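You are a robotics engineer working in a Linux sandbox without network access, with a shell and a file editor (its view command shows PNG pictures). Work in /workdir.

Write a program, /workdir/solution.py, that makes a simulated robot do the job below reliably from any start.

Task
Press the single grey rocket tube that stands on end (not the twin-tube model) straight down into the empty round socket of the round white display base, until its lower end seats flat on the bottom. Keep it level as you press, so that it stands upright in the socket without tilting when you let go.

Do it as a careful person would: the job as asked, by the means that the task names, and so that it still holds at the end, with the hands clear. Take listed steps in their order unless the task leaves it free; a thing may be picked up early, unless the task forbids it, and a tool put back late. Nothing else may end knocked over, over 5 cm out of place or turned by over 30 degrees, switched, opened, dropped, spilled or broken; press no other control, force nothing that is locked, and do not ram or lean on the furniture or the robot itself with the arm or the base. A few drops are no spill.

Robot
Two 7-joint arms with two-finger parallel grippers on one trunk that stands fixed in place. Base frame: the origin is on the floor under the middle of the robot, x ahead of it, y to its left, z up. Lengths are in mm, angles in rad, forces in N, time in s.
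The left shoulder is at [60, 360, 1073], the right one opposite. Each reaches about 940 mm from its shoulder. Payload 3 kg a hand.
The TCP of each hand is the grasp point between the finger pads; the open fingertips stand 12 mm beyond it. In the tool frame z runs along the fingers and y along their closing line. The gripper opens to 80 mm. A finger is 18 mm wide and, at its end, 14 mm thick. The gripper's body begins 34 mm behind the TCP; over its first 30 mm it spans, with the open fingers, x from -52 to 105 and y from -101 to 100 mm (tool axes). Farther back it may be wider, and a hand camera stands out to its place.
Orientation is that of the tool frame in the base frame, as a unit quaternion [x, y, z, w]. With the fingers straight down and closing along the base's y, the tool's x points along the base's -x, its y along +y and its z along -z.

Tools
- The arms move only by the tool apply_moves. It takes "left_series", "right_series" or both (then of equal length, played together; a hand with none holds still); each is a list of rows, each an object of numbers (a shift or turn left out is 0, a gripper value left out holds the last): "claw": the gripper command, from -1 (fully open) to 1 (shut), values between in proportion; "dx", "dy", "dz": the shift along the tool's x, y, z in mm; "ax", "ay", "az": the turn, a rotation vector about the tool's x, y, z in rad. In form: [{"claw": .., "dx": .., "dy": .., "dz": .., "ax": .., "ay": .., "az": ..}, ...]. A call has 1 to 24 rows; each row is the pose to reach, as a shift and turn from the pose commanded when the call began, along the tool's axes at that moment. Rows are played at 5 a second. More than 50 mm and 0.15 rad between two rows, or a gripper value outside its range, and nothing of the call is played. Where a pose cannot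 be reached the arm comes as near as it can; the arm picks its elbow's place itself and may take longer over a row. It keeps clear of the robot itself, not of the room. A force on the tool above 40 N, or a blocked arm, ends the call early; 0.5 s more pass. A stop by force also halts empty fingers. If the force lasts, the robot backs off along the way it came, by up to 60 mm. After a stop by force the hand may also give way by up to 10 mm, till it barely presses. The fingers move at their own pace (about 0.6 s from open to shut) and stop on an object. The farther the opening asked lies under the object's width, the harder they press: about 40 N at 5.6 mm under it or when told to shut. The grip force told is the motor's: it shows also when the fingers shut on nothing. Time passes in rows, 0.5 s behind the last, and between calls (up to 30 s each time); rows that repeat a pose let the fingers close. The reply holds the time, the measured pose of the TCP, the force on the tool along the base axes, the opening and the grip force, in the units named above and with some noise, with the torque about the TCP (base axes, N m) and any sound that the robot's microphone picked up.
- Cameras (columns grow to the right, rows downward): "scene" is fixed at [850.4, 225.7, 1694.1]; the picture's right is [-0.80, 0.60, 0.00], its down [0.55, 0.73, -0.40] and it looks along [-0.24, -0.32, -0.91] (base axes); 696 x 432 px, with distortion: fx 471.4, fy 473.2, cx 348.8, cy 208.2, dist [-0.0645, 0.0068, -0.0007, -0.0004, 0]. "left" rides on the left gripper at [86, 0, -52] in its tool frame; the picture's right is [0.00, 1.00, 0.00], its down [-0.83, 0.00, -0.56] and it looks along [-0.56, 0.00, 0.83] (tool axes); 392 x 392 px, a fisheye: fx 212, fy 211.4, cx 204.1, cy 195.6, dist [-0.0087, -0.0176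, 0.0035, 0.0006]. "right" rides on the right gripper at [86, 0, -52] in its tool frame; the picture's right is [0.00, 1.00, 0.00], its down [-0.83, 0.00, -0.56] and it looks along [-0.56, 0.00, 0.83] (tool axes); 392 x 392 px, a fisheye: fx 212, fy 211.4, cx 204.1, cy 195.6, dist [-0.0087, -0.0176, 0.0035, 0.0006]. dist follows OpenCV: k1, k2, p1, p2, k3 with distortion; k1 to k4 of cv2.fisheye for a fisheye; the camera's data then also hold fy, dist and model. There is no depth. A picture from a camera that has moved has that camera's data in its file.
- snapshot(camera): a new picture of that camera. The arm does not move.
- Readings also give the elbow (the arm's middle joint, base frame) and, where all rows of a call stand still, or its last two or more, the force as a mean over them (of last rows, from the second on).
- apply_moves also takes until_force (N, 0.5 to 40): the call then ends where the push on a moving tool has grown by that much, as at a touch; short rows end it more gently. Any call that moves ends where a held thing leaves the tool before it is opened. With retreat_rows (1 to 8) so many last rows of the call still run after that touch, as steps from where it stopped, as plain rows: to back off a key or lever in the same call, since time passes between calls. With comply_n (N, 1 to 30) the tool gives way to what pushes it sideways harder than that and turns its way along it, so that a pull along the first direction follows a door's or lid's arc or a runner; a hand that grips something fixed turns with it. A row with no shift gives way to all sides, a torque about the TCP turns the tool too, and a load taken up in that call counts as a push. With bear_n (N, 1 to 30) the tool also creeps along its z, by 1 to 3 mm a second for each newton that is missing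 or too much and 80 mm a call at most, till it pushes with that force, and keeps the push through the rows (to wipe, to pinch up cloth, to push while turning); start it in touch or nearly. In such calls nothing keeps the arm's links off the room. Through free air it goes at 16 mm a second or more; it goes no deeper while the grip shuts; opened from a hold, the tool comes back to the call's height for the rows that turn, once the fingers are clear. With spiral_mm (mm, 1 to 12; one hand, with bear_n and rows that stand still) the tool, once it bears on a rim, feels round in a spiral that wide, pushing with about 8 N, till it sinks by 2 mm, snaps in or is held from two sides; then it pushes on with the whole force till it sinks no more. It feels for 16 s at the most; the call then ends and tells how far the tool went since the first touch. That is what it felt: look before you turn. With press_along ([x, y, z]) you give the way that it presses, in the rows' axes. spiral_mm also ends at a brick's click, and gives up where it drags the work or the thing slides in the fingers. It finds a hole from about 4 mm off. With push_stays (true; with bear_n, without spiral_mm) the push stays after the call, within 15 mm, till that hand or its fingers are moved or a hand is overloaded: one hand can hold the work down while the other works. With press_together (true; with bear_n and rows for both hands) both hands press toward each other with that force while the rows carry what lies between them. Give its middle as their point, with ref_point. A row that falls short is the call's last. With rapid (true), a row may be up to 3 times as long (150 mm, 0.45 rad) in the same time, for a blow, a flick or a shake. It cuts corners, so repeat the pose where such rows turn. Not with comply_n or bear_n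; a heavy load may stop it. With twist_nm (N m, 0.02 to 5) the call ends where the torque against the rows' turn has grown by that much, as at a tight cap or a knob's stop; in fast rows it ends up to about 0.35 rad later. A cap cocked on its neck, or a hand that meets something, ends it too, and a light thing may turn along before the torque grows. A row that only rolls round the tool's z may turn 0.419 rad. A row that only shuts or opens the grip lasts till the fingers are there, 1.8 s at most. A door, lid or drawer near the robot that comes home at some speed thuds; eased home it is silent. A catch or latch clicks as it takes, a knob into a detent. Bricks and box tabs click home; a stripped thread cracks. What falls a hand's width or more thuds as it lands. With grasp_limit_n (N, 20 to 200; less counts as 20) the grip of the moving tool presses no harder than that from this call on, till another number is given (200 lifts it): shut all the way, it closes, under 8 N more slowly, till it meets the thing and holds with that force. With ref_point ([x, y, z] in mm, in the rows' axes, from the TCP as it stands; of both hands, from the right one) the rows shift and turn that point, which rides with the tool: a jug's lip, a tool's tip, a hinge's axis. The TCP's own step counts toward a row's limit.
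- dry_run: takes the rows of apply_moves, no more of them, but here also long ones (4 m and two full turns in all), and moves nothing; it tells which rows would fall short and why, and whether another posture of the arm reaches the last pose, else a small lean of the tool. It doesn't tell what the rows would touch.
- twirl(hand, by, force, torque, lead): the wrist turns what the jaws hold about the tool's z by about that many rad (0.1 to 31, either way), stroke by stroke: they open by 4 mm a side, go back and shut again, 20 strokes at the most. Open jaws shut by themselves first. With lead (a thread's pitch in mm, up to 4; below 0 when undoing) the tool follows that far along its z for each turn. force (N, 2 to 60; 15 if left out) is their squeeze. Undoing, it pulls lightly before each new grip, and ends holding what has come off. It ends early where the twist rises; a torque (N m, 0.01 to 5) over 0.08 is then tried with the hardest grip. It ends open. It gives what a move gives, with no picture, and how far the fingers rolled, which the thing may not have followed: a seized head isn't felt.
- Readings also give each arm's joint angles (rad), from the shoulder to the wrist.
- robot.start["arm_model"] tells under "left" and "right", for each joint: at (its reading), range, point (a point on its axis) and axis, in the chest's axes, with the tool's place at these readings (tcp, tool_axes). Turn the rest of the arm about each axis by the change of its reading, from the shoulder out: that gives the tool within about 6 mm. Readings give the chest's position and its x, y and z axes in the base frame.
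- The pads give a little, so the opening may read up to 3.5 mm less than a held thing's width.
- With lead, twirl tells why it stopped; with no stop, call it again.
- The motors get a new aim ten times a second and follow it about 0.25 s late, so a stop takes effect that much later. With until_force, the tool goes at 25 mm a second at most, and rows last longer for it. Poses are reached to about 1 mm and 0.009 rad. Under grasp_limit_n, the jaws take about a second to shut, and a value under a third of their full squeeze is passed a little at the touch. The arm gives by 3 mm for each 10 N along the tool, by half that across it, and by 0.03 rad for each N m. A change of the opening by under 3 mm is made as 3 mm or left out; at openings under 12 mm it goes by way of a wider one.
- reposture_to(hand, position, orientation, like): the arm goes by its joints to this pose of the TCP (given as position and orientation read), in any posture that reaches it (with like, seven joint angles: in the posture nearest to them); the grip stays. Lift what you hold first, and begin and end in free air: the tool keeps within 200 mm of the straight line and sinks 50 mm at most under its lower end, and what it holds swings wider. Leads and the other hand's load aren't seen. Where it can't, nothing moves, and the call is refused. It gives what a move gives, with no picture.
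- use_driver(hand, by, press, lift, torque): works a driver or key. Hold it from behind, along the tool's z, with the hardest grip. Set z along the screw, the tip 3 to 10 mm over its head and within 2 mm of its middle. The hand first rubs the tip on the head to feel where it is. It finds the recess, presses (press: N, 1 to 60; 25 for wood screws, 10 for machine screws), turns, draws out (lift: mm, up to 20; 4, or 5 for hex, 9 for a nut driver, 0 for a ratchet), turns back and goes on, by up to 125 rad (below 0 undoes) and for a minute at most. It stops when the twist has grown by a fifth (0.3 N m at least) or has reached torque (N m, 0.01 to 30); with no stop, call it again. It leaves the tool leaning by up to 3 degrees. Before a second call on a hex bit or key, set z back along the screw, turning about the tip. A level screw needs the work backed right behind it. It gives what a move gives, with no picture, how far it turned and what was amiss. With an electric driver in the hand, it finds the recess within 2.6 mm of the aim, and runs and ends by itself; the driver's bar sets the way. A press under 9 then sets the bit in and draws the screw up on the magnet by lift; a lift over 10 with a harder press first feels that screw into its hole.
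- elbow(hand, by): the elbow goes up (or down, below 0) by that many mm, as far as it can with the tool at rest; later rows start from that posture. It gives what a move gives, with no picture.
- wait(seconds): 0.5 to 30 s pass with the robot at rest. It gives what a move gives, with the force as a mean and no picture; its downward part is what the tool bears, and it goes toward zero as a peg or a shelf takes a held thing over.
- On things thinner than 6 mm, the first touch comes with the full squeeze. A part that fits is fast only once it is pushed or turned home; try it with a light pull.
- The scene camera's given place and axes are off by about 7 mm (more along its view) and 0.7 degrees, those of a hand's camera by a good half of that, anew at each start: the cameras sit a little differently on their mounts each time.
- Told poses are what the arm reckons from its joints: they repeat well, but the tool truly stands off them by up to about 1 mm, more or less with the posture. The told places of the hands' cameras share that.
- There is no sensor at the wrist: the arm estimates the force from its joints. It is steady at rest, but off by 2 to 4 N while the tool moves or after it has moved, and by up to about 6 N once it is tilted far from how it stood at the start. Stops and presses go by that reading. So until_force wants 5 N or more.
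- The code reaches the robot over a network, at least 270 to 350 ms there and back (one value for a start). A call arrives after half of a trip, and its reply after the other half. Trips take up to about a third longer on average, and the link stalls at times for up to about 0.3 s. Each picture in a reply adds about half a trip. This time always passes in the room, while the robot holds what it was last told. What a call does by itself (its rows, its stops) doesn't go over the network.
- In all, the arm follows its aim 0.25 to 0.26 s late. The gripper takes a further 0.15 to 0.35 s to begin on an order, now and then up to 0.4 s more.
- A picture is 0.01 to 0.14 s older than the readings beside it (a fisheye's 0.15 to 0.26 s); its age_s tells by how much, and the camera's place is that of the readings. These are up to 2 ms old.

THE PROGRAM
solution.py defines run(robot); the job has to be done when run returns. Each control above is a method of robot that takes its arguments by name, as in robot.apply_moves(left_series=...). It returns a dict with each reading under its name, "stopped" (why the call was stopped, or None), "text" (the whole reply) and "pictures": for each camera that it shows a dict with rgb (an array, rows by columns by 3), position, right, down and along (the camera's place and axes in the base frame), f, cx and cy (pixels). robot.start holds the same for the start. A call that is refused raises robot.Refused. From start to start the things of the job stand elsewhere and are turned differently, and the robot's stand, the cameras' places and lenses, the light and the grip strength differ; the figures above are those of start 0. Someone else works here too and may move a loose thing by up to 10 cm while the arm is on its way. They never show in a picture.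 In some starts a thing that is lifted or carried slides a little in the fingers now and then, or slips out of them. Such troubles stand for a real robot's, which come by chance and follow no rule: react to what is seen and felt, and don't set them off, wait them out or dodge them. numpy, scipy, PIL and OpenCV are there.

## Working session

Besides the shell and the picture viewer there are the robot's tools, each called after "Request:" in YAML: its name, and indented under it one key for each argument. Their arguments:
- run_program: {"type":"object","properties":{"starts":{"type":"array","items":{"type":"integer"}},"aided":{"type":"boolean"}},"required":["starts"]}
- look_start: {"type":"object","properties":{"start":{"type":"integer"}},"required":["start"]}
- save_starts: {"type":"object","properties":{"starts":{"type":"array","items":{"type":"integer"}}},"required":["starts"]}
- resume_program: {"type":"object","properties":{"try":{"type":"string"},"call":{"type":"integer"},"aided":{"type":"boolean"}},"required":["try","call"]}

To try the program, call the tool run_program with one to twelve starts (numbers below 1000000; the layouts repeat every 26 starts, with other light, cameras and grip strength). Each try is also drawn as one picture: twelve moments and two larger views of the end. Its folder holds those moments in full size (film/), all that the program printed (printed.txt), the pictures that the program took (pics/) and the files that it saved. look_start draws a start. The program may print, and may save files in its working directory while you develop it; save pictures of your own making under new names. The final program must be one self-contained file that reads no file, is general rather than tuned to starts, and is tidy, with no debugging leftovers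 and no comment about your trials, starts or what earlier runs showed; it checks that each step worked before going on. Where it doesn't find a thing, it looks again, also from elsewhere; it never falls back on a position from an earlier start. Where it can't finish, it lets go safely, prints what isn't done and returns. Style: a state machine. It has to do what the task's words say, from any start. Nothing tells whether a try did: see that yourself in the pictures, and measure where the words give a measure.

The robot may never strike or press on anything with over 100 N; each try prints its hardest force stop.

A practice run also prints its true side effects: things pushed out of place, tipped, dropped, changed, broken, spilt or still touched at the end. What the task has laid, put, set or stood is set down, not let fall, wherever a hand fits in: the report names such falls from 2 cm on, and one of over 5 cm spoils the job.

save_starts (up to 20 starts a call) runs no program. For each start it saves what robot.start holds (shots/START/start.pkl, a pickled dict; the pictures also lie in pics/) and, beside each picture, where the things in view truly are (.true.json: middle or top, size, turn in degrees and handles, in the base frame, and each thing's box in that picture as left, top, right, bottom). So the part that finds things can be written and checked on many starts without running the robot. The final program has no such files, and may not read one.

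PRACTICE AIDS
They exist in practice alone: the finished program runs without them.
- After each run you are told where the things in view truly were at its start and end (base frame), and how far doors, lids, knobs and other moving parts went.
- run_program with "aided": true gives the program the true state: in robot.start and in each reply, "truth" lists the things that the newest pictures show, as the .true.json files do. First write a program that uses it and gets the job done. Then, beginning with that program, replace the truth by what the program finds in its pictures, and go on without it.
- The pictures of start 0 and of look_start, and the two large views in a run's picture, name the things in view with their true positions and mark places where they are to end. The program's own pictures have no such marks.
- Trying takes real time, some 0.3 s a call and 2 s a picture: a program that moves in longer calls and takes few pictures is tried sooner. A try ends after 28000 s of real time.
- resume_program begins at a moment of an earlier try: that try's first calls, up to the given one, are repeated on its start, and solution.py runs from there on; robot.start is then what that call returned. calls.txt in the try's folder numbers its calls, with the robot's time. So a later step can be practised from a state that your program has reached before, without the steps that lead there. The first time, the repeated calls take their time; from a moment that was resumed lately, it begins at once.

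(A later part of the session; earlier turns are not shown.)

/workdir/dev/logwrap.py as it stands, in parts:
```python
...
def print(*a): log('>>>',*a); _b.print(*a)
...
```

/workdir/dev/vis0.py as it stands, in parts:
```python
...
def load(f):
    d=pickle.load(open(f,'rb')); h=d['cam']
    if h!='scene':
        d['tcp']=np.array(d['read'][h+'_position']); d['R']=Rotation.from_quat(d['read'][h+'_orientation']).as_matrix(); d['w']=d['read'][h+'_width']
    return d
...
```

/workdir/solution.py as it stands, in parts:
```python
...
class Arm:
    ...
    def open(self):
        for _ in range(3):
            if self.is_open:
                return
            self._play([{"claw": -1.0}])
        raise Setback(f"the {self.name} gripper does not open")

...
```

Request:
run_program:
  starts: [104,131,158,185,212,239,266,293,320,347,374,401]

```text
start 104: the program ran to its end; ended at 70 s after 51 calls; force stops 0; side effects: none; picture: runs/015_start104/film.png
truly, at the start (base frame, mm): rocket core stage middle [847.0, 154.0, 862.0], turned 93.0 degrees; display base socket top [767.0, -150.0, 808.0], turned -90.0 degrees; display base middle [745.0, -150.0, 810.0], turned -90.0 degrees
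truly, at the end (base frame, mm): rocket core stage middle [767.0, -150.0, 870.0], turned 71.0 degrees; display base socket top [767.0, -150.0, 808.0], turned -90.0 degrees
truly, parts that move: black clamp handle turns from 0 (shut) to 40 (open) degrees: -0 at the start, -0 to -0 on the way, -0 at the end
Done: the tube stands upright on the bottom of the socket.

start 131: the program ran to its end; ended at 56 s after 40 calls; force stops 0; side effects: none; picture: runs/015_start131/film.png
truly, at the start (base frame, mm): rocket core stage middle [780.0, 36.0, 862.0], turned 57.0 degrees; display base socket top [717.0, -150.0, 808.0], turned -90.0 degrees; display base middle [695.0, -150.0, 810.0], turned -90.0 degrees; unpainted model wing middle [900.0, 375.0, 802.0], turned -95.0 degrees
truly, at the end (base frame, mm): rocket core stage middle [716.0, -150.0, 870.0], turned 47.0 degrees; display base socket top [717.0, -150.0, 808.0], turned -90.0 degrees
truly, parts that move: black clamp handle turns from 0 (shut) to 40 (open) degrees: -0 at the start, -0 to -0 on the way, -0 at the end
Done: the tube stands upright on the bottom of the socket.

start 158: the program ran to its end; ended at 59 s after 43 calls; force stops 0; side effects: none; picture: runs/015_start158/film.png
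truly, at the start (base frame, mm): rocket core stage middle [568.0, 133.0, 862.0], turned 176.0 degrees; display base socket top [717.0, -50.0, 808.0], turned -90.0 degrees; display base middle [695.0, -50.0, 810.0], turned -90.0 degrees
truly, at the end (base frame, mm): rocket core stage middle [717.0, -49.0, 870.0], turned 157.0 degrees; display base socket top [717.0, -50.0, 808.0], turned -90.0 degrees; vice screw bar middle [545.0, -740.0, 846.0], turned to 0.0 degrees (shut 0.0, open 200.0); vice jaw middle [632.0, -740.0, 850.0], slid to 0.0 (shut 0.0, open 80.0)
truly, parts that move: vice screw bar turns from 0 (shut) to 200 (open) degrees: 0 at the start, 0 to 0 on the way, 0 at the end; vice jaw slides from 0 (shut) to 80 (open) mm: 0 at the start, 0 to 0 on the way, 0 at the end
Done: the tube stands upright on the bottom of the socket.

start 185: the program ran to its end; ended at 76 s after 51 calls; force stops 0; side effects: none; picture: runs/015_start185/film.png
truly, at the start (base frame, mm): rocket core stage middle [724.0, 206.0, 862.0], turned 105.0 degrees; display base socket top [817.0, -100.0, 808.0], turned -90.0 degrees; display base middle [795.0, -100.0, 810.0], turned -90.0 degrees
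truly, at the end (base frame, mm): rocket core stage middle [818.0, -101.0, 870.0], turned 83.0 degrees; display base socket top [817.0, -100.0, 808.0], turned -90.0 degrees
truly, parts that move: black clamp handle turns from 0 (shut) to 40 (open) degrees: -0 at the start, -0 to -0 on the way, -0 at the end
Done: the tube stands upright on the bottom of the socket.

start 212: the program ran to its end; ended at 57 s after 43 calls; force stops 0; side effects: none; picture: runs/015_start212/film.png
truly, at the start (base frame, mm): rocket core stage middle [639.0, 143.0, 862.0], turned 33.0 degrees; display base socket top [717.0, -100.0, 808.0], turned -90.0 degrees; display base middle [695.0, -100.0, 810.0], turned -90.0 degrees; unpainted model wing middle [900.0, 425.0, 802.0], turned -95.0 degrees
truly, at the end (base frame, mm): rocket core stage middle [717.0, -100.0, 870.0], turned 13.0 degrees; display base socket top [717.0, -100.0, 808.0], turned -90.0 degrees; vice screw bar middle [545.0, -790.0, 846.0], turned to 0.0 degrees (shut 0.0, open 200.0)
truly, parts that move: black clamp handle turns from 0 (shut) to 40 (open) degrees: -0 at the start, -0 to -0 on the way, -0 at the end; vice screw bar turns from 0 (shut) to 200 (open) degrees: 0 at the start, 0 to 0 on the way, 0 at the end
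Done: the tube stands upright on the bottom of the socket.

start 239: the program ran to its end; ended at 65 s after 49 calls; force stops 0; side effects: none; picture: runs/015_start239/film.png
truly, at the start (base frame, mm): rocket core stage middle [583.0, -43.0, 862.0], turned -123.0 degrees; display base socket top [717.0, -100.0, 808.0], turned -90.0 degrees; display base middle [695.0, -100.0, 810.0], turned -90.0 degrees
truly, at the end (base frame, mm): rocket core stage middle [716.0, -99.0, 870.0], turned -121.0 degrees; display base socket top [716.0, -99.0, 808.0], turned -90.0 degrees; vice screw bar middle [545.0, -790.0, 846.0], turned to 0.0 degrees (shut 0.0, open 200.0)
truly, parts that move: vice screw bar turns from 0 (shut) to 200 (open) degrees: 0 at the start, 0 to 0 on the way, 0 at the end
Done: the tube stands upright on the bottom of the socket.

start 266: the program ran to its end; ended at 96 s after 66 calls; force stops 0; side effects: none; picture: runs/015_start266/film.png
truly, at the start (base frame, mm): rocket core stage middle [816.0, 314.0, 862.0], turned -162.0 degrees; display base socket top [767.0, -100.0, 808.0], turned -90.0 degrees; display base middle [745.0, -100.0, 810.0], turned -90.0 degrees
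truly, at the end (base frame, mm): rocket core stage middle [767.0, -101.0, 870.0], turned 174.0 degrees; display base socket top [767.0, -100.0, 808.0], turned -90.0 degrees; vice screw bar middle [595.0, -790.0, 846.0], turned to 0.0 degrees (shut 0.0, open 200.0)
truly, parts that move: vice screw bar turns from 0 (shut) to 200 (open) degrees: 0 at the start, 0 to 0 on the way, 0 at the end; black clamp handle turns from 0 (shut) to 40 (open) degrees: -0 at the start, -0 to -0 on the way, -0 at the end; shaker switch turns from -13 (shut) to 13 (open) degrees: -13 at the start, -13 to -13 on the way, -13 at the end
Setting the tube down to take it anew.
Done: the tube stands upright on the bottom of the socket.

start 293: the program ran to its end; ended at 60 s after 44 calls; force stops 0; side effects: none; picture: runs/015_start293/film.png
truly, at the start (base frame, mm): rocket core stage middle [682.0, 145.0, 862.0], turned -159.0 degrees; display base socket top [817.0, -100.0, 808.0], turned -90.0 degrees; display base middle [795.0, -100.0, 810.0], turned -90.0 degrees
truly, at the end (base frame, mm): rocket core stage middle [815.0, -101.0, 870.0], turned -179.0 degrees; display base socket top [816.0, -101.0, 808.0], turned -90.0 degrees
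Done: the tube stands upright on the bottom of the socket.

start 320: the program ran to its end; ended at 85 s after 63 calls; force stops 0; side effects: none; picture: runs/015_start320/film.png
truly, at the start (base frame, mm): rocket core stage middle [624.0, 197.0, 862.0], turned -48.0 degrees; display base socket top [767.0, -100.0, 808.0], turned -90.0 degrees; display base middle [745.0, -100.0, 810.0], turned -90.0 degrees
truly, at the end (base frame, mm): rocket core stage middle [767.0, -100.0, 870.0], turned -78.0 degrees; display base socket top [767.0, -100.0, 808.0], turned -90.0 degrees; vice screw bar middle [595.0, -790.0, 846.0], turned to 0.0 degrees (shut 0.0, open 200.0)
truly, parts that move: black clamp handle turns from 0 (shut) to 40 (open) degrees: -0 at the start, -0 to -0 on the way, -0 at the end; vice screw bar turns from 0 (shut) to 200 (open) degrees: 0 at the start, 0 to 0 on the way, 0 at the end
Setting the tube down to take it anew.
Done: the tube stands upright on the bottom of the socket.

start 347: the program ran to its end; ended at 56 s after 41 calls; force stops 0; side effects: none; picture: runs/015_start347/film.png
truly, at the start (base frame, mm): rocket core stage middle [737.0, 65.0, 862.0], turned -160.0 degrees; display base socket top [767.0, -100.0, 808.0], turned -90.0 degrees; display base middle [745.0, -100.0, 810.0], turned -90.0 degrees
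truly, at the end (base frame, mm): rocket core stage middle [767.0, -100.0, 871.0], turned -172.0 degrees; display base socket top [767.0, -100.0, 808.0], turned -90.0 degrees; vice screw bar middle [595.0, -790.0, 846.0], turned to 0.0 degrees (shut 0.0, open 200.0)
truly, parts that move: black clamp handle turns from 0 (shut) to 40 (open) degrees: -0 at the start, -0 to -0 on the way, -0 at the end; vice screw bar turns from 0 (shut) to 200 (open) degrees: 0 at the start, 0 to 0 on the way, 0 at the end
Done: the tube stands upright on the bottom of the socket.

start 374: the program ran to its end; ended at 94 s after 62 calls; force stops 0; side effects: none; picture: runs/015_start374/film.png
truly, at the start (base frame, mm): rocket core stage middle [827.0, 233.0, 862.0], turned -130.0 degrees; display base socket top [767.0, -100.0, 808.0], turned -90.0 degrees; display base middle [745.0, -100.0, 810.0], turned -90.0 degrees
truly, at the end (base frame, mm): rocket core stage middle [767.0, -100.0, 870.0], turned -150.0 degrees; display base socket top [767.0, -100.0, 808.0], turned -90.0 degrees; vice screw bar middle [595.0, -790.0, 846.0], turned to 0.0 degrees (shut 0.0, open 200.0)
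truly, parts that move: vice screw bar turns from 0 (shut) to 200 (open) degrees: 0 at the start, 0 to 0 on the way, 0 at the end; black clamp handle turns from 0 (shut) to 40 (open) degrees: -0 at the start, -0 to -0 on the way, -0 at the end
Setting the tube down to take it anew.
Done: the tube stands upright on the bottom of the socket.

start 401: the program ran to its end; ended at 59 s after 40 calls; force stops 0; side effects: none; picture: runs/015_start401/film.png
truly, at the start (base frame, mm): rocket core stage middle [809.0, 1.0, 862.0], turned -35.0 degrees; display base socket top [817.0, -150.0, 808.0], turned -90.0 degrees; display base middle [795.0, -150.0, 810.0], turned -90.0 degrees
truly, at the end (base frame, mm): rocket core stage middle [817.0, -150.0, 870.0], turned -45.0 degrees; display base socket top [817.0, -150.0, 808.0], turned -90.0 degrees
truly, parts that move: black clamp handle turns from 0 (shut) to 40 (open) degrees: -0 at the start, -0 to -0 on the way, -0 at the end
Done: the tube stands upright on the bottom of the socket.
```

View /workdir/runs/015_start266/film.png

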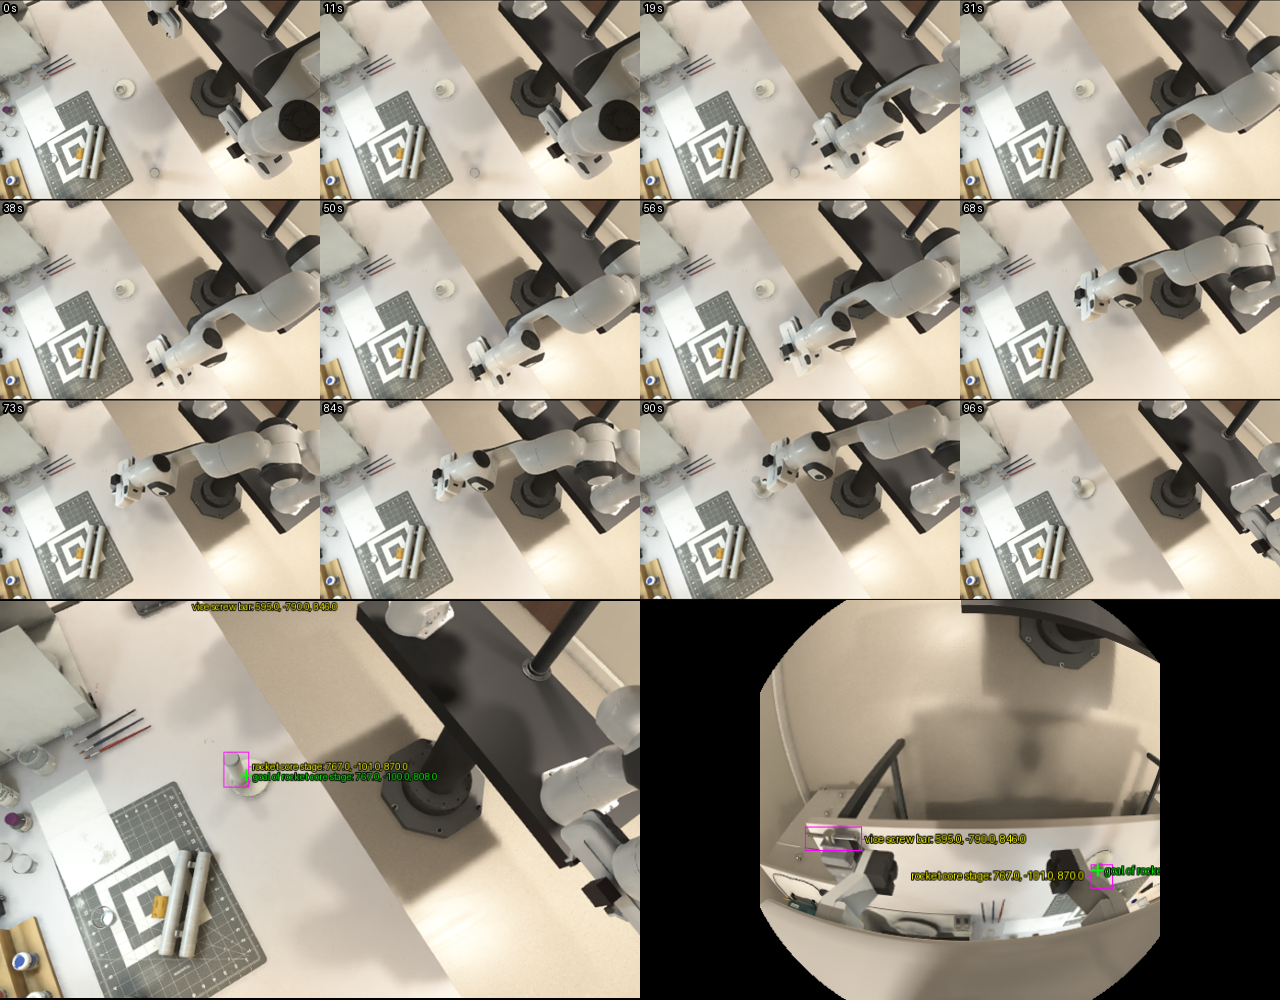

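```bash
cd /workdir/runs; python - <<'E'
import glob,cv2,numpy as np
ims=[]
for d in sorted(glob.glob('015_*')):
    f=sorted(glob.glob(d+'/pics/*.png'))[-1]; im=cv2.imread(f)[::-1,::-1].copy()[110:392,76:316]
    cv2.putText(im,d[9:],(4,18),0,0.6,(0,0,255),2); ims.append(im)
cv2.imwrite('/workdir/o.png',np.vstack([np.hstack(ims[:6]),np.hstack(ims[6:])]))
E
```

```text
(no output)
```

View /workdir/o.png

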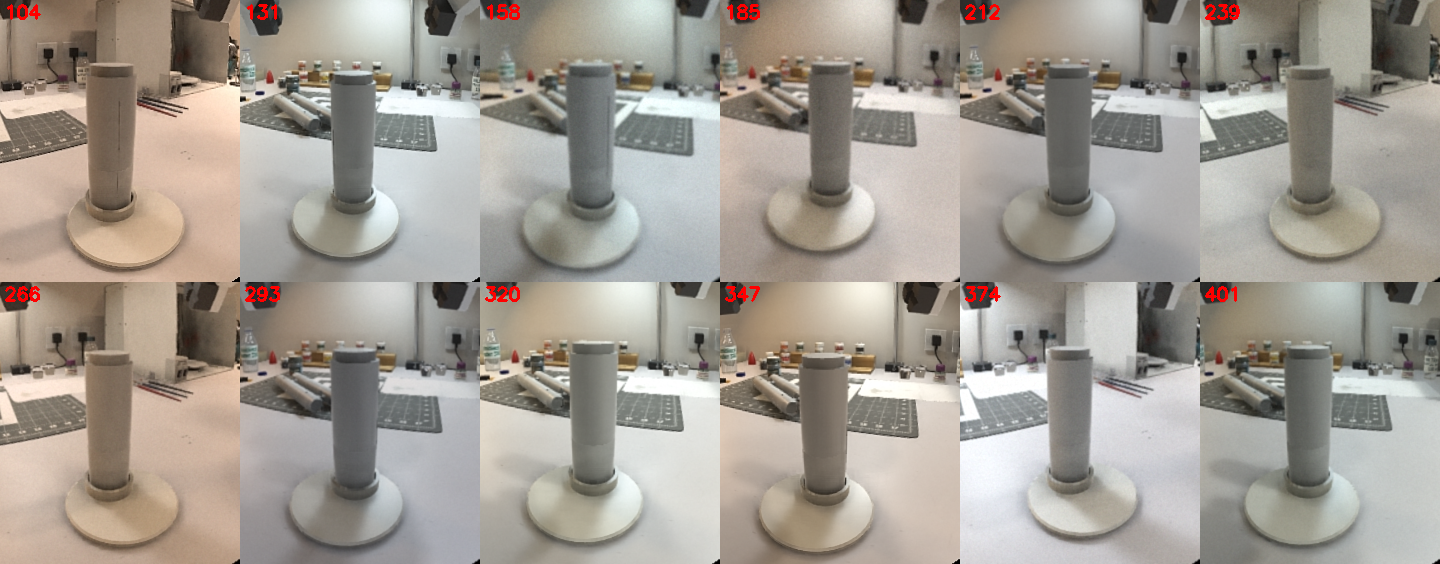

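Request:
run_program:
  starts: [428,455,482,509,536,563,590,617,644,671,698,725]

```text
start 428: the program ran to its end; ended at 80 s after 55 calls; force stops 0; side effects: none; picture: runs/016_start428/film.png
truly, at the start (base frame, mm): rocket core stage middle [867.0, 27.0, 862.0], turned 47.0 degrees; display base socket top [767.0, -150.0, 808.0], turned -90.0 degrees; display base middle [745.0, -150.0, 810.0], turned -90.0 degrees
truly, at the end (base frame, mm): rocket core stage middle [767.0, -150.0, 870.0], turned 30.0 degrees; display base socket top [767.0, -150.0, 808.0], turned -90.0 degrees
truly, parts that move: black clamp handle turns from 0 (shut) to 40 (open) degrees: -0 at the start, -0 to -0 on the way, -0 at the end
Setting the tube down to take it anew.
Done: the tube stands upright on the bottom of the socket.

start 455: the program ran to its end; ended at 72 s after 54 calls; force stops 0; side effects: none; picture: runs/016_start455/film.png
truly, at the start (base frame, mm): rocket core stage middle [634.0, 187.0, 862.0], turned -29.0 degrees; display base socket top [767.0, -50.0, 808.0], turned -90.0 degrees; display base middle [745.0, -50.0, 810.0], turned -90.0 degrees
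truly, at the end (base frame, mm): rocket core stage middle [766.0, -51.0, 870.0], turned -48.0 degrees; display base socket top [767.0, -50.0, 808.0], turned -90.0 degrees; vice screw bar middle [595.0, -740.0, 846.0], turned to 0.0 degrees (shut 0.0, open 200.0)
truly, parts that move: vice screw bar turns from 0 (shut) to 200 (open) degrees: 0 at the start, 0 to 0 on the way, 0 at the end
Done: the tube stands upright on the bottom of the socket.

start 482: the program ran to its end; ended at 65 s after 48 calls; force stops 0; side effects: none; picture: runs/016_start482/film.png
truly, at the start (base frame, mm): rocket core stage middle [662.0, 47.0, 862.0], turned -25.0 degrees; display base socket top [717.0, -150.0, 808.0], turned -90.0 degrees; display base middle [695.0, -150.0, 810.0], turned -90.0 degrees; unpainted model wing middle [900.0, 375.0, 802.0], turned -95.0 degrees; stirring stick middle [865.0, 470.0, 801.0], turned -87.0 degrees
truly, at the end (base frame, mm): rocket core stage middle [717.0, -150.0, 870.0], turned -41.0 degrees; display base socket top [717.0, -150.0, 808.0], turned -90.0 degrees
truly, parts that move: black clamp handle turns from 0 (shut) to 40 (open) degrees: -0 at the start, -0 to -0 on the way, -0 at the end
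Done: the tube stands upright on the bottom of the socket.

start 509: the program ran to its end; ended at 59 s after 41 calls; force stops 0; side effects: none; picture: runs/016_start509/film.png
truly, at the start (base frame, mm): rocket core stage middle [689.0, -87.0, 862.0], turned -66.0 degrees; display base socket top [817.0, -150.0, 808.0], turned -90.0 degrees; display base middle [795.0, -150.0, 810.0], turned -90.0 degrees
truly, at the end (base frame, mm): rocket core stage middle [817.0, -150.0, 870.0], turned -73.0 degrees; display base socket top [817.0, -150.0, 808.0], turned -90.0 degrees
Done: the tube stands upright on the bottom of the socket.

start 536: the program ran to its end; ended at 76 s after 55 calls; force stops 0; side effects: none; picture: runs/016_start536/film.png
truly, at the start (base frame, mm): rocket core stage middle [748.0, 46.0, 862.0], turned -173.0 degrees; display base socket top [767.0, -50.0, 808.0], turned -90.0 degrees; display base middle [745.0, -50.0, 810.0], turned -90.0 degrees
truly, at the end (base frame, mm): rocket core stage middle [767.0, -50.0, 870.0], turned 178.0 degrees; display base socket top [767.0, -50.0, 808.0], turned -90.0 degrees; vice screw bar middle [595.0, -740.0, 846.0], turned to 0.0 degrees (shut 0.0, open 200.0)
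truly, parts that move: vice screw bar turns from 0 (shut) to 200 (open) degrees: 0 at the start, 0 to 0 on the way, 0 at the end
Setting the tube down to take it anew.
Done: the tube stands upright on the bottom of the socket.

start 563: the program ran to its end; ended at 69 s after 47 calls; force stops 0; side effects: none; picture: runs/016_start563/film.png
truly, at the start (base frame, mm): rocket core stage middle [749.0, 157.0, 862.0], turned -59.0 degrees; display base socket top [767.0, -100.0, 808.0], turned -90.0 degrees; display base middle [745.0, -100.0, 810.0], turned -90.0 degrees; unpainted model wing middle [950.0, 425.0, 802.0], turned -95.0 degrees; stirring stick middle [915.0, 520.0, 801.0], turned -87.0 degrees
truly, at the end (base frame, mm): rocket core stage middle [767.0, -99.0, 870.0], turned -76.0 degrees; display base socket top [767.0, -100.0, 808.0], turned -90.0 degrees; vice screw bar middle [595.0, -790.0, 846.0], turned to 0.0 degrees (shut 0.0, open 200.0)
truly, parts that move: vice screw bar turns from 0 (shut) to 200 (open) degrees: 0 at the start, 0 to 0 on the way, 0 at the end; black clamp handle turns from 0 (shut) to 40 (open) degrees: -0 at the start, -0 to -0 on the way, -0 at the end
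Done: the tube stands upright on the bottom of the socket.

start 590: the program ran to its end; ended at 105 s after 79 calls; force stops 0; side effects: none; picture: runs/016_start590/film.png
truly, at the start (base frame, mm): rocket core stage middle [668.0, 160.0, 862.0], turned 176.0 degrees; display base socket top [817.0, -100.0, 808.0], turned -90.0 degrees; display base middle [795.0, -100.0, 810.0], turned -90.0 degrees
truly, at the end (base frame, mm): rocket core stage middle [816.0, -100.0, 870.0], turned 153.0 degrees; display base socket top [817.0, -100.0, 808.0], turned -90.0 degrees
Setting the tube down to take it anew.
Setting the tube down to take it anew.
Done: the tube stands upright on the bottom of the socket.

start 617: the program ran to its end; ended at 72 s after 52 calls; force stops 0; side effects: none; picture: runs/016_start617/film.png
truly, at the start (base frame, mm): rocket core stage middle [739.0, 38.0, 862.0], turned -78.0 degrees; display base socket top [767.0, -50.0, 808.0], turned -90.0 degrees; display base middle [745.0, -50.0, 810.0], turned -90.0 degrees
truly, at the end (base frame, mm): rocket core stage middle [767.0, -51.0, 870.0], turned -84.0 degrees; display base socket top [767.0, -50.0, 808.0], turned -90.0 degrees; vice screw bar middle [595.0, -740.0, 846.0], turned to 0.0 degrees (shut 0.0, open 200.0)
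truly, parts that move: vice screw bar turns from 0 (shut) to 200 (open) degrees: 0 at the start, 0 to 0 on the way, 0 at the end
Setting the tube down to take it anew.
Done: the tube stands upright on the bottom of the socket.

start 644: the program ran to its end; ended at 56 s after 42 calls; force stops 0; side effects: none; picture: runs/016_start644/film.png
truly, at the start (base frame, mm): rocket core stage middle [655.0, -103.0, 862.0], turned 138.0 degrees; display base socket top [767.0, -150.0, 808.0], turned -90.0 degrees; display base middle [745.0, -150.0, 810.0], turned -90.0 degrees
truly, at the end (base frame, mm): rocket core stage middle [767.0, -150.0, 871.0], turned 132.0 degrees; display base socket top [767.0, -150.0, 808.0], turned -90.0 degrees
Done: the tube stands upright on the bottom of the socket.

start 671: the program ran to its end; ended at 71 s after 56 calls; force stops 0; side effects: none; picture: runs/016_start671/film.png
truly, at the start (base frame, mm): rocket core stage middle [628.0, 262.0, 862.0], turned -78.0 degrees; display base socket top [717.0, -150.0, 808.0], turned -90.0 degrees; display base middle [695.0, -150.0, 810.0], turned -90.0 degrees; stirring stick middle [865.0, 470.0, 801.0], turned -87.0 degrees; paint shaker plug middle [700.0, 803.0, 880.0], turned 0.0 degrees; unpainted model wing middle [900.0, 375.0, 802.0], turned -95.0 degrees
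truly, at the end (base frame, mm): rocket core stage middle [716.0, -150.0, 870.0], turned -107.0 degrees; display base socket top [717.0, -150.0, 808.0], turned -90.0 degrees
truly, parts that move: black clamp handle turns from 0 (shut) to 40 (open) degrees: -0 at the start, -0 to -0 on the way, -0 at the end; shaker switch turns from -13 (shut) to 13 (open) degrees: -13 at the start, -13 to -13 on the way, -13 at the end
Done: the tube stands upright on the bottom of the socket.

start 698: the program ran to its end; ended at 66 s after 50 calls; force stops 0; side effects: none; picture: runs/016_start698/film.png
truly, at the start (base frame, mm): rocket core stage middle [689.0, 274.0, 862.0], turned 116.0 degrees; display base socket top [717.0, -100.0, 808.0], turned -90.0 degrees; display base middle [695.0, -100.0, 810.0], turned -90.0 degrees; unpainted model wing middle [900.0, 425.0, 802.0], turned -95.0 degrees; stirring stick middle [865.0, 520.0, 801.0], turned -87.0 degrees
truly, at the end (base frame, mm): rocket core stage middle [717.0, -100.0, 870.0], turned 93.0 degrees; display base socket top [717.0, -100.0, 808.0], turned -90.0 degrees; vice screw bar middle [545.0, -790.0, 846.0], turned to 0.0 degrees (shut 0.0, open 200.0)
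truly, parts that move: black clamp handle turns from 0 (shut) to 40 (open) degrees: -0 at the start, -0 to -0 on the way, -0 at the end; vice screw bar turns from 0 (shut) to 200 (open) degrees: 0 at the start, 0 to 0 on the way, 0 at the end
Done: the tube stands upright on the bottom of the socket.

start 725: the program ran to its end; ended at 56 s after 38 calls; force stops 0; side effects: none; picture: runs/016_start725/film.png
truly, at the start (base frame, mm): rocket core stage middle [691.0, 10.0, 862.0], turned 87.0 degrees; display base socket top [717.0, -150.0, 808.0], turned -90.0 degrees; display base middle [695.0, -150.0, 810.0], turned -90.0 degrees
truly, at the end (base frame, mm): rocket core stage middle [717.0, -150.0, 870.0], turned 75.0 degrees; display base socket top [717.0, -150.0, 808.0], turned -90.0 degrees
truly, parts that move: black clamp handle turns from 0 (shut) to 40 (open) degrees: -0 at the start, -0 to -0 on the way, -0 at the end
Done: the tube stands upright on the bottom of the socket.
```

```bash
cd /workdir; cmp solution.py dev/final_v1.py.txt && echo same; cd runs; python - <<'E'
import glob,cv2,json,numpy as np
ims=[]
for d in sorted(glob.glob('01[56]_*')):
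    n=open(d+'/printed.txt').read().count('Setting')
    if not n: continue
    F=[f for f in sorted(glob.glob(d+'/pics/*.json')) if 'scene' not in f and '/000_' not in f]
    z=[json.load(open(f))['position'][2] for f in F]
    i=next(k for k in range(1,len(z)) if z[k-1]<882 and 895<z[k]<910)
    pair=[cv2.imread(F[k][:-5]+'.png')[::-1,::-1][:,110:270].copy() for k in(i-1,i)]
    im=np.vstack(pair); cv2.putText(im,f'{d[9:]} x{n}',(4,18),0,0.6,(0,0,255),2); ims.append(im); print(d,n,np.round(z[i-1:i+4]))
cv2.imwrite('/workdir/o.png',np.hstack(ims))
E
```

```text
same
015_start266 1 [875. 902. 901. 985. 914.]
015_start320 1 [875. 902. 906. 985. 916.]
015_start374 1 [874. 901. 902. 901. 984.]
016_start428 1 [875. 900. 897. 984. 916.]
016_start536 1 [875. 901. 898. 985. 916.]
016_start590 2 [874. 901. 903. 903. 985.]
016_start617 1 [875. 902. 900. 985. 914.]
```

View /workdir/o.png

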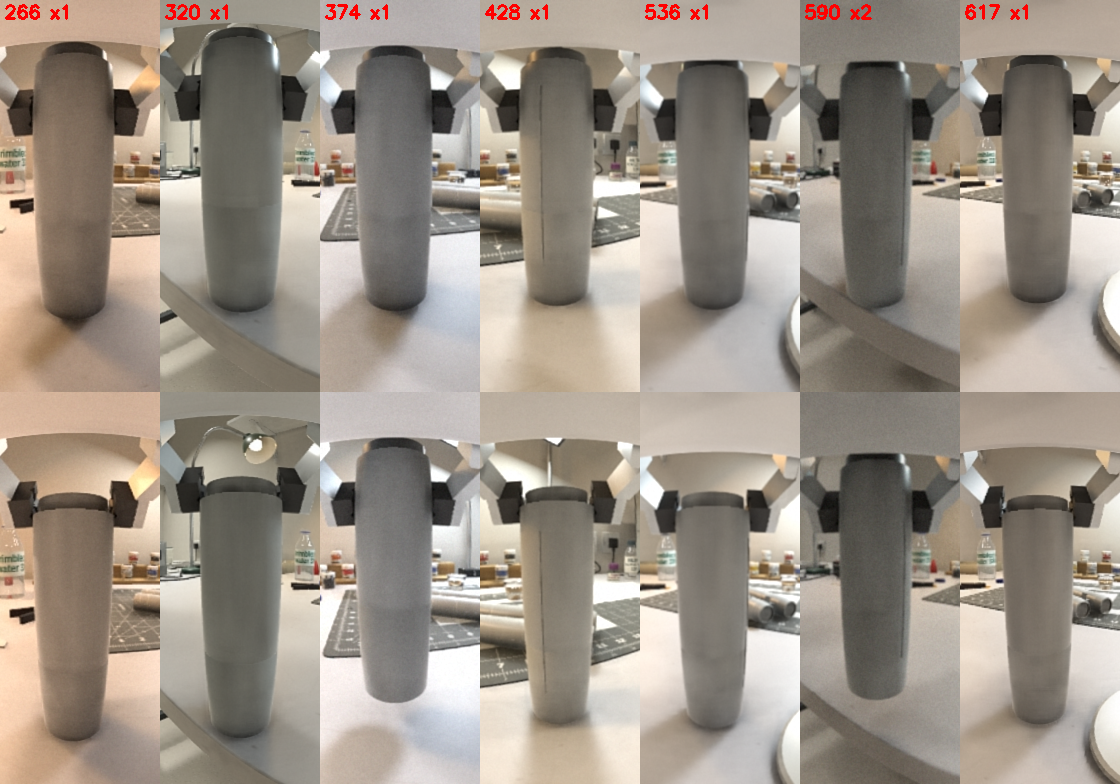

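Request:
run_program:
  starts: [752,779,1234,20417,55555,90210,123457,314159,481516,650003,777778,987654]

```text
start 752: the program ran to its end; ended at 58 s after 39 calls; force stops 0; side effects: none; picture: runs/017_start752/film.png
truly, at the start (base frame, mm): rocket core stage middle [740.0, -21.0, 862.0], turned 38.0 degrees; display base socket top [817.0, -150.0, 808.0], turned -90.0 degrees; display base middle [795.0, -150.0, 810.0], turned -90.0 degrees
truly, at the end (base frame, mm): rocket core stage middle [816.0, -151.0, 870.0], turned 27.0 degrees; display base socket top [817.0, -150.0, 808.0], turned -90.0 degrees
Done: the tube stands upright on the bottom of the socket.

start 779: the program ran to its end; ended at 64 s after 46 calls; force stops 0; side effects: none; picture: runs/017_start779/film.png
truly, at the start (base frame, mm): rocket core stage middle [635.0, 143.0, 862.0], turned 30.0 degrees; display base socket top [767.0, -150.0, 808.0], turned -90.0 degrees; display base middle [745.0, -150.0, 810.0], turned -90.0 degrees
truly, at the end (base frame, mm): rocket core stage middle [766.0, -150.0, 870.0], turned 6.0 degrees; display base socket top [767.0, -150.0, 808.0], turned -90.0 degrees
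truly, parts that move: black clamp handle turns from 0 (shut) to 40 (open) degrees: -0 at the start, -0 to -0 on the way, -0 at the end
Done: the tube stands upright on the bottom of the socket.

start 1234: the program ran to its end; ended at 110 s after 72 calls; force stops 0; side effects: none; picture: runs/017_start1234/film.png
truly, at the start (base frame, mm): rocket core stage middle [867.0, 27.0, 862.0], turned 47.0 degrees; display base socket top [767.0, -150.0, 808.0], turned -90.0 degrees; display base middle [745.0, -150.0, 810.0], turned -90.0 degrees
truly, at the end (base frame, mm): rocket core stage middle [768.0, -150.0, 870.0], turned 38.0 degrees; display base socket top [767.0, -150.0, 808.0], turned -90.0 degrees
truly, parts that move: black clamp handle turns from 0 (shut) to 40 (open) degrees: -0 at the start, -0 to -0 on the way, -0 at the end
Setting the tube down to take it anew.
Done: the tube stands upright on the bottom of the socket.

start 20417: the program ran to its end; ended at 58 s after 44 calls; force stops 0; side effects: none; picture: runs/017_start20417/film.png
truly, at the start (base frame, mm): rocket core stage middle [682.0, 145.0, 862.0], turned -159.0 degrees; display base socket top [817.0, -100.0, 808.0], turned -90.0 degrees; display base middle [795.0, -100.0, 810.0], turned -90.0 degrees
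truly, at the end (base frame, mm): rocket core stage middle [816.0, -99.0, 870.0], turned -179.0 degrees; display base socket top [817.0, -100.0, 808.0], turned -90.0 degrees
Done: the tube stands upright on the bottom of the socket.

start 55555: the program ran to its end; ended at 58 s after 39 calls; force stops 0; side effects: none; picture: runs/017_start55555/film.png
truly, at the start (base frame, mm): rocket core stage middle [739.0, 38.0, 862.0], turned -78.0 degrees; display base socket top [767.0, -50.0, 808.0], turned -90.0 degrees; display base middle [745.0, -50.0, 810.0], turned -90.0 degrees
truly, at the end (base frame, mm): rocket core stage middle [767.0, -50.0, 870.0], turned -84.0 degrees; display base socket top [767.0, -50.0, 808.0], turned -90.0 degrees; vice screw bar middle [595.0, -740.0, 846.0], turned to 0.0 degrees (shut 0.0, open 200.0)
truly, parts that move: vice screw bar turns from 0 (shut) to 200 (open) degrees: 0 at the start, 0 to 0 on the way, 0 at the end
Done: the tube stands upright on the bottom of the socket.

start 90210: the program ran to its end; ended at 57 s after 39 calls; force stops 0; side effects: none; picture: runs/017_start90210/film.png
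truly, at the start (base frame, mm): rocket core stage middle [748.0, 46.0, 862.0], turned -173.0 degrees; display base socket top [767.0, -50.0, 808.0], turned -90.0 degrees
truly, at the end (base frame, mm): rocket core stage middle [767.0, -50.0, 870.0], turned -179.0 degrees; display base socket top [767.0, -50.0, 808.0], turned -90.0 degrees; vice screw bar middle [595.0, -740.0, 846.0], turned to 0.0 degrees (shut 0.0, open 200.0)
truly, parts that move: vice screw bar turns from 0 (shut) to 200 (open) degrees: 0 at the start, 0 to 0 on the way, 0 at the end
Done: the tube stands upright on the bottom of the socket.

start 123457: the program ran to its end; ended at 53 s after 38 calls; force stops 0; side effects: none; picture: runs/017_start123457/film.png
truly, at the start (base frame, mm): rocket core stage middle [737.0, 65.0, 862.0], turned -160.0 degrees; display base socket top [767.0, -100.0, 808.0], turned -90.0 degrees; display base middle [745.0, -100.0, 810.0], turned -90.0 degrees
truly, at the end (base frame, mm): rocket core stage middle [766.0, -100.0, 870.0], turned -172.0 degrees; display base socket top [767.0, -100.0, 808.0], turned -90.0 degrees; vice screw bar middle [595.0, -790.0, 846.0], turned to 0.0 degrees (shut 0.0, open 200.0)
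truly, parts that move: black clamp handle turns from 0 (shut) to 40 (open) degrees: -0 at the start, -0 to -0 on the way, -0 at the end; vice screw bar turns from 0 (shut) to 200 (open) degrees: 0 at the start, 0 to 0 on the way, 0 at the end
Done: the tube stands upright on the bottom of the socket.

start 314159: the program ran to its end; ended at 57 s after 41 calls; force stops 0; side effects: none; picture: runs/017_start314159/film.png
truly, at the start (base frame, mm): rocket core stage middle [780.0, 36.0, 862.0], turned 57.0 degrees; display base socket top [717.0, -150.0, 808.0], turned -90.0 degrees; display base middle [695.0, -150.0, 810.0], turned -90.0 degrees; wide brush middle [943.0, -417.0, 804.0], turned 1.0 degrees; round brush middle [951.0, -444.0, 804.0], turned 4.0 degrees; unpainted model wing middle [900.0, 375.0, 802.0], turned -95.0 degrees; fine brush middle [960.0, -477.0, 804.0], turned 7.0 degrees; stirring stick middle [865.0, 470.0, 801.0], turned -87.0 degrees
truly, at the end (base frame, mm): rocket core stage middle [718.0, -149.0, 870.0], turned 46.0 degrees; display base socket top [717.0, -150.0, 808.0], turned -90.0 degrees
truly, parts that move: black clamp handle turns from 0 (shut) to 40 (open) degrees: -0 at the start, -0 to -0 on the way, -0 at the end
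Done: the tube stands upright on the bottom of the socket.

start 481516: the program ran to its end; ended at 66 s after 48 calls; force stops 0; side effects: none; picture: runs/017_start481516/film.png
truly, at the start (base frame, mm): rocket core stage middle [689.0, 274.0, 862.0], turned 116.0 degrees; display base socket top [717.0, -100.0, 808.0], turned -90.0 degrees; display base middle [695.0, -100.0, 810.0], turned -90.0 degrees
truly, at the end (base frame, mm): rocket core stage middle [718.0, -100.0, 870.0], turned 88.0 degrees; display base socket top [717.0, -100.0, 808.0], turned -90.0 degrees; vice screw bar middle [545.0, -790.0, 846.0], turned to 0.0 degrees (shut 0.0, open 200.0)
truly, parts that move: vice screw bar turns from 0 (shut) to 200 (open) degrees: 0 at the start, 0 to 0 on the way, 0 at the end; black clamp handle turns from 0 (shut) to 40 (open) degrees: -0 at the start, -0 to -0 on the way, -0 at the end; shaker switch turns from -13 (shut) to 13 (open) degrees: -13 at the start, -13 to -13 on the way, -13 at the end
Done: the tube stands upright on the bottom of the socket.

start 650003: the program ran to its end; ended at 86 s after 62 calls; force stops 0; side effects: none; picture: runs/017_start650003/film.png
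truly, at the start (base frame, mm): rocket core stage middle [724.0, 206.0, 862.0], turned 105.0 degrees; display base socket top [817.0, -100.0, 808.0], turned -90.0 degrees; display base middle [795.0, -100.0, 810.0], turned -90.0 degrees
truly, at the end (base frame, mm): rocket core stage middle [818.0, -99.0, 870.0], turned 82.0 degrees; display base socket top [817.0, -100.0, 808.0], turned -90.0 degrees
truly, parts that move: black clamp handle turns from 0 (shut) to 40 (open) degrees: -0 at the start, -0 to -0 on the way, -0 at the end
Setting the tube down to take it anew.
Done: the tube stands upright on the bottom of the socket.

start 777778: the program ran to its end; ended at 56 s after 39 calls; force stops 0; side effects: none; picture: runs/017_start777778/film.png
truly, at the start (base frame, mm): rocket core stage middle [662.0, 47.0, 862.0], turned -25.0 degrees; display base socket top [717.0, -150.0, 808.0], turned -90.0 degrees; display base middle [695.0, -150.0, 810.0], turned -90.0 degrees
truly, at the end (base frame, mm): rocket core stage middle [716.0, -150.0, 870.0], turned -42.0 degrees; display base socket top [717.0, -150.0, 808.0], turned -90.0 degrees
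truly, parts that move: black clamp handle turns from 0 (shut) to 40 (open) degrees: -0 at the start, -0 to -0 on the way, -0 at the end
Done: the tube stands upright on the bottom of the socket.

start 987654: the program ran to its end; ended at 64 s after 48 calls; force stops 0; side effects: none; picture: runs/017_start987654/film.png
truly, at the start (base frame, mm): rocket core stage middle [668.0, 160.0, 862.0], turned 176.0 degrees; display base socket top [817.0, -100.0, 808.0], turned -90.0 degrees; display base middle [795.0, -100.0, 810.0], turned -90.0 degrees
truly, at the end (base frame, mm): rocket core stage middle [817.0, -100.0, 870.0], turned 154.0 degrees; display base socket top [817.0, -100.0, 808.0], turned -90.0 degrees
Done: the tube stands upright on the bottom of the socket.
```

```bash
cd /workdir/runs; python - <<'E'
import glob,cv2,json,numpy as np
ims=[]
for d in ['015_start374','016_start590','017_start1234','017_start650003']:
    F=[f for f in sorted(glob.glob(d+'/pics/*.json')) if 'scene' not in f and '/000_' not in f]
    z=[json.load(open(f))['position'][2] for f in F]; print(d,np.round(z).astype(int).tolist())
    for k in range(3,len(z)):
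        if z[k]>975 and z[k-1]<935:
            pair=[cv2.imread(F[j][:-5]+'.png')[::-1,::-1][:,70:310].copy() for j in(k-2,k-1)]
            im=np.vstack(pair); cv2.putText(im,d[9:],(4,18),0,0.6,(0,0,255),2); ims.append(im)
cv2.imwrite('/workdir/o.png',np.hstack(ims))
ims=[]
for d in sorted(glob.glob('01[67]_*')):
    f=sorted(glob.glob(d+'/pics/*.png'))[-1]; im=cv2.imread(f)[::-1,::-1].copy()[130:392,106:286]
    cv2.putText(im,d[9:],(4,18),0,0.6,(0,0,255),2); ims.append(im)
cv2.imwrite('/workdir/o2.png',np.vstack([np.hstack(ims[i:i+8]) for i in(0,8,16)]))
E
cat 01[567]_*/printed.txt | sort | uniq -c; grep -l Setting 01[567]_*/printed.txt | wc -l; cmp ../solution.py 017_start752/solution.py && echo "solution.py is the tried file"
```

```text
015_start374 [1097, 1108, 985, 982, 916, 874, 874, 901, 902, 901, 984, 915, 875, 875, 902, 902, 901, 902, 902, 901, 902, 902, 902, 902, 902, 948]
016_start590 [1110, 1147, 986, 984, 919, 882, 874, 874, 901, 903, 903, 985, 920, 881, 874, 874, 902, 902, 987, 916, 875, 875, 903, 903, 903, 901, 903, 902, 902, 903, 902, 903, 902, 948]
017_start1234 [1099, 1165, 984, 985, 915, 876, 876, 902, 901, 985, 915, 874, 874, 900, 899, 900, 900, 900, 900, 900, 900, 900, 946]
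017_start650003 [1154, 1168, 985, 986, 916, 874, 874, 899, 899, 986, 916, 873, 876, 876, 901, 901, 901, 901, 901, 901, 901, 900, 902, 901, 901, 902, 950]
     36 Done: the tube stands upright on the bottom of the socket.
     10 Setting the tube down to take it anew.
9
solution.py is the tried file
```

View /workdir/o.png

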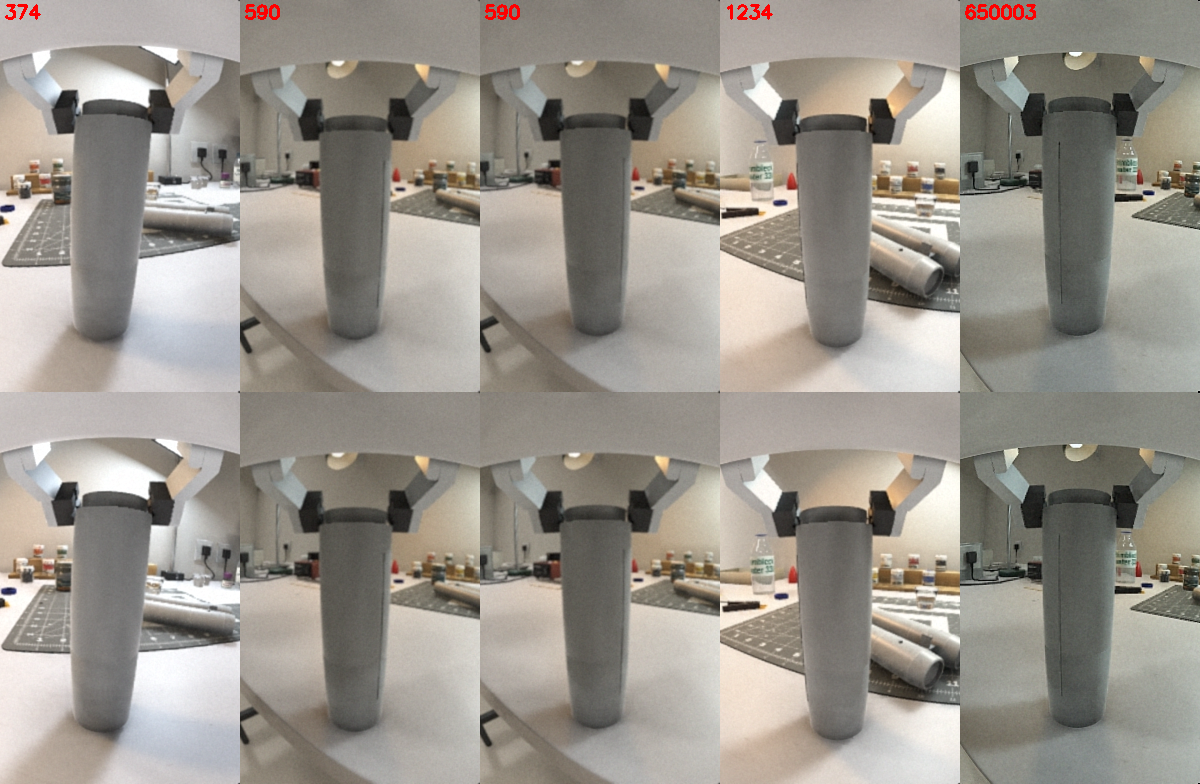

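View /workdir/o2.png

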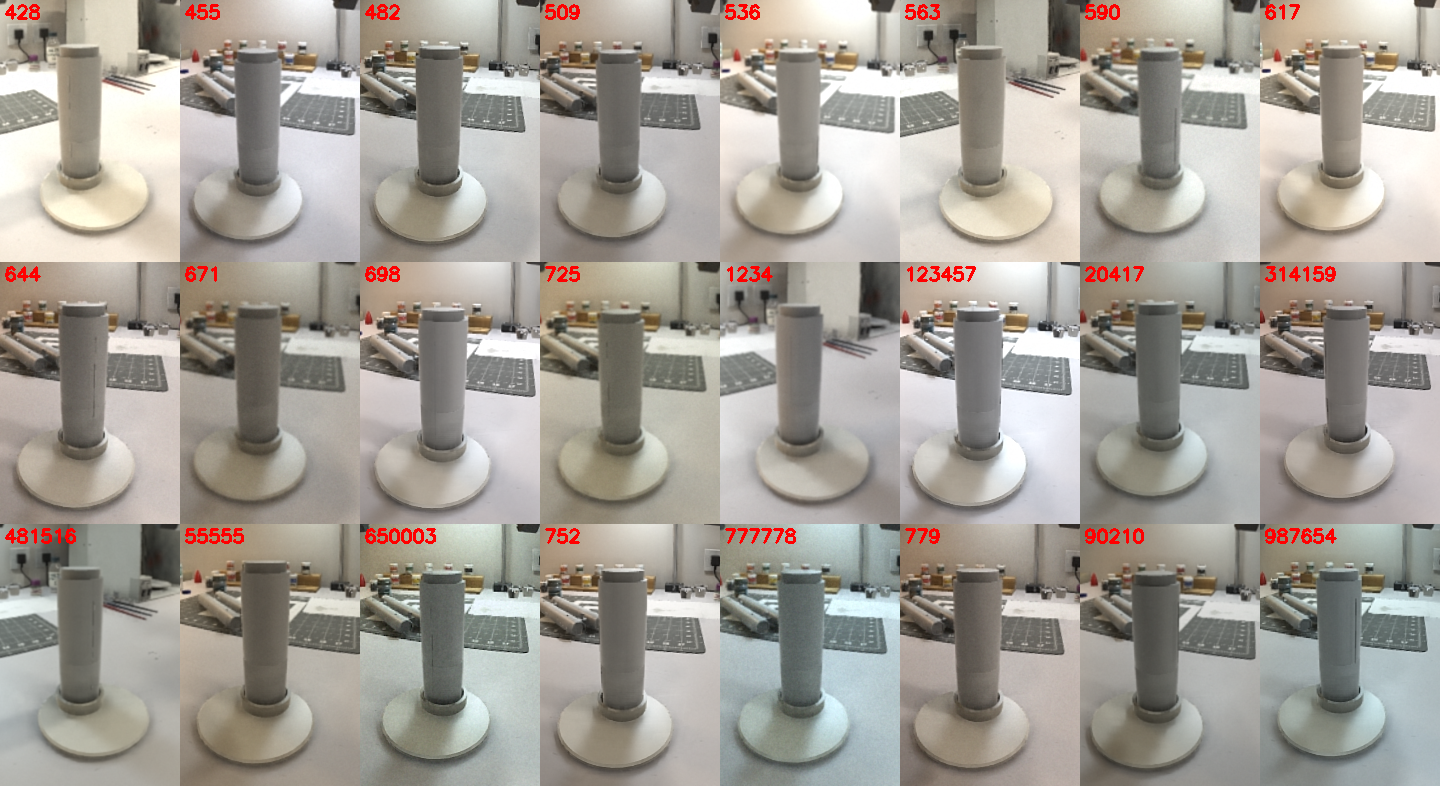

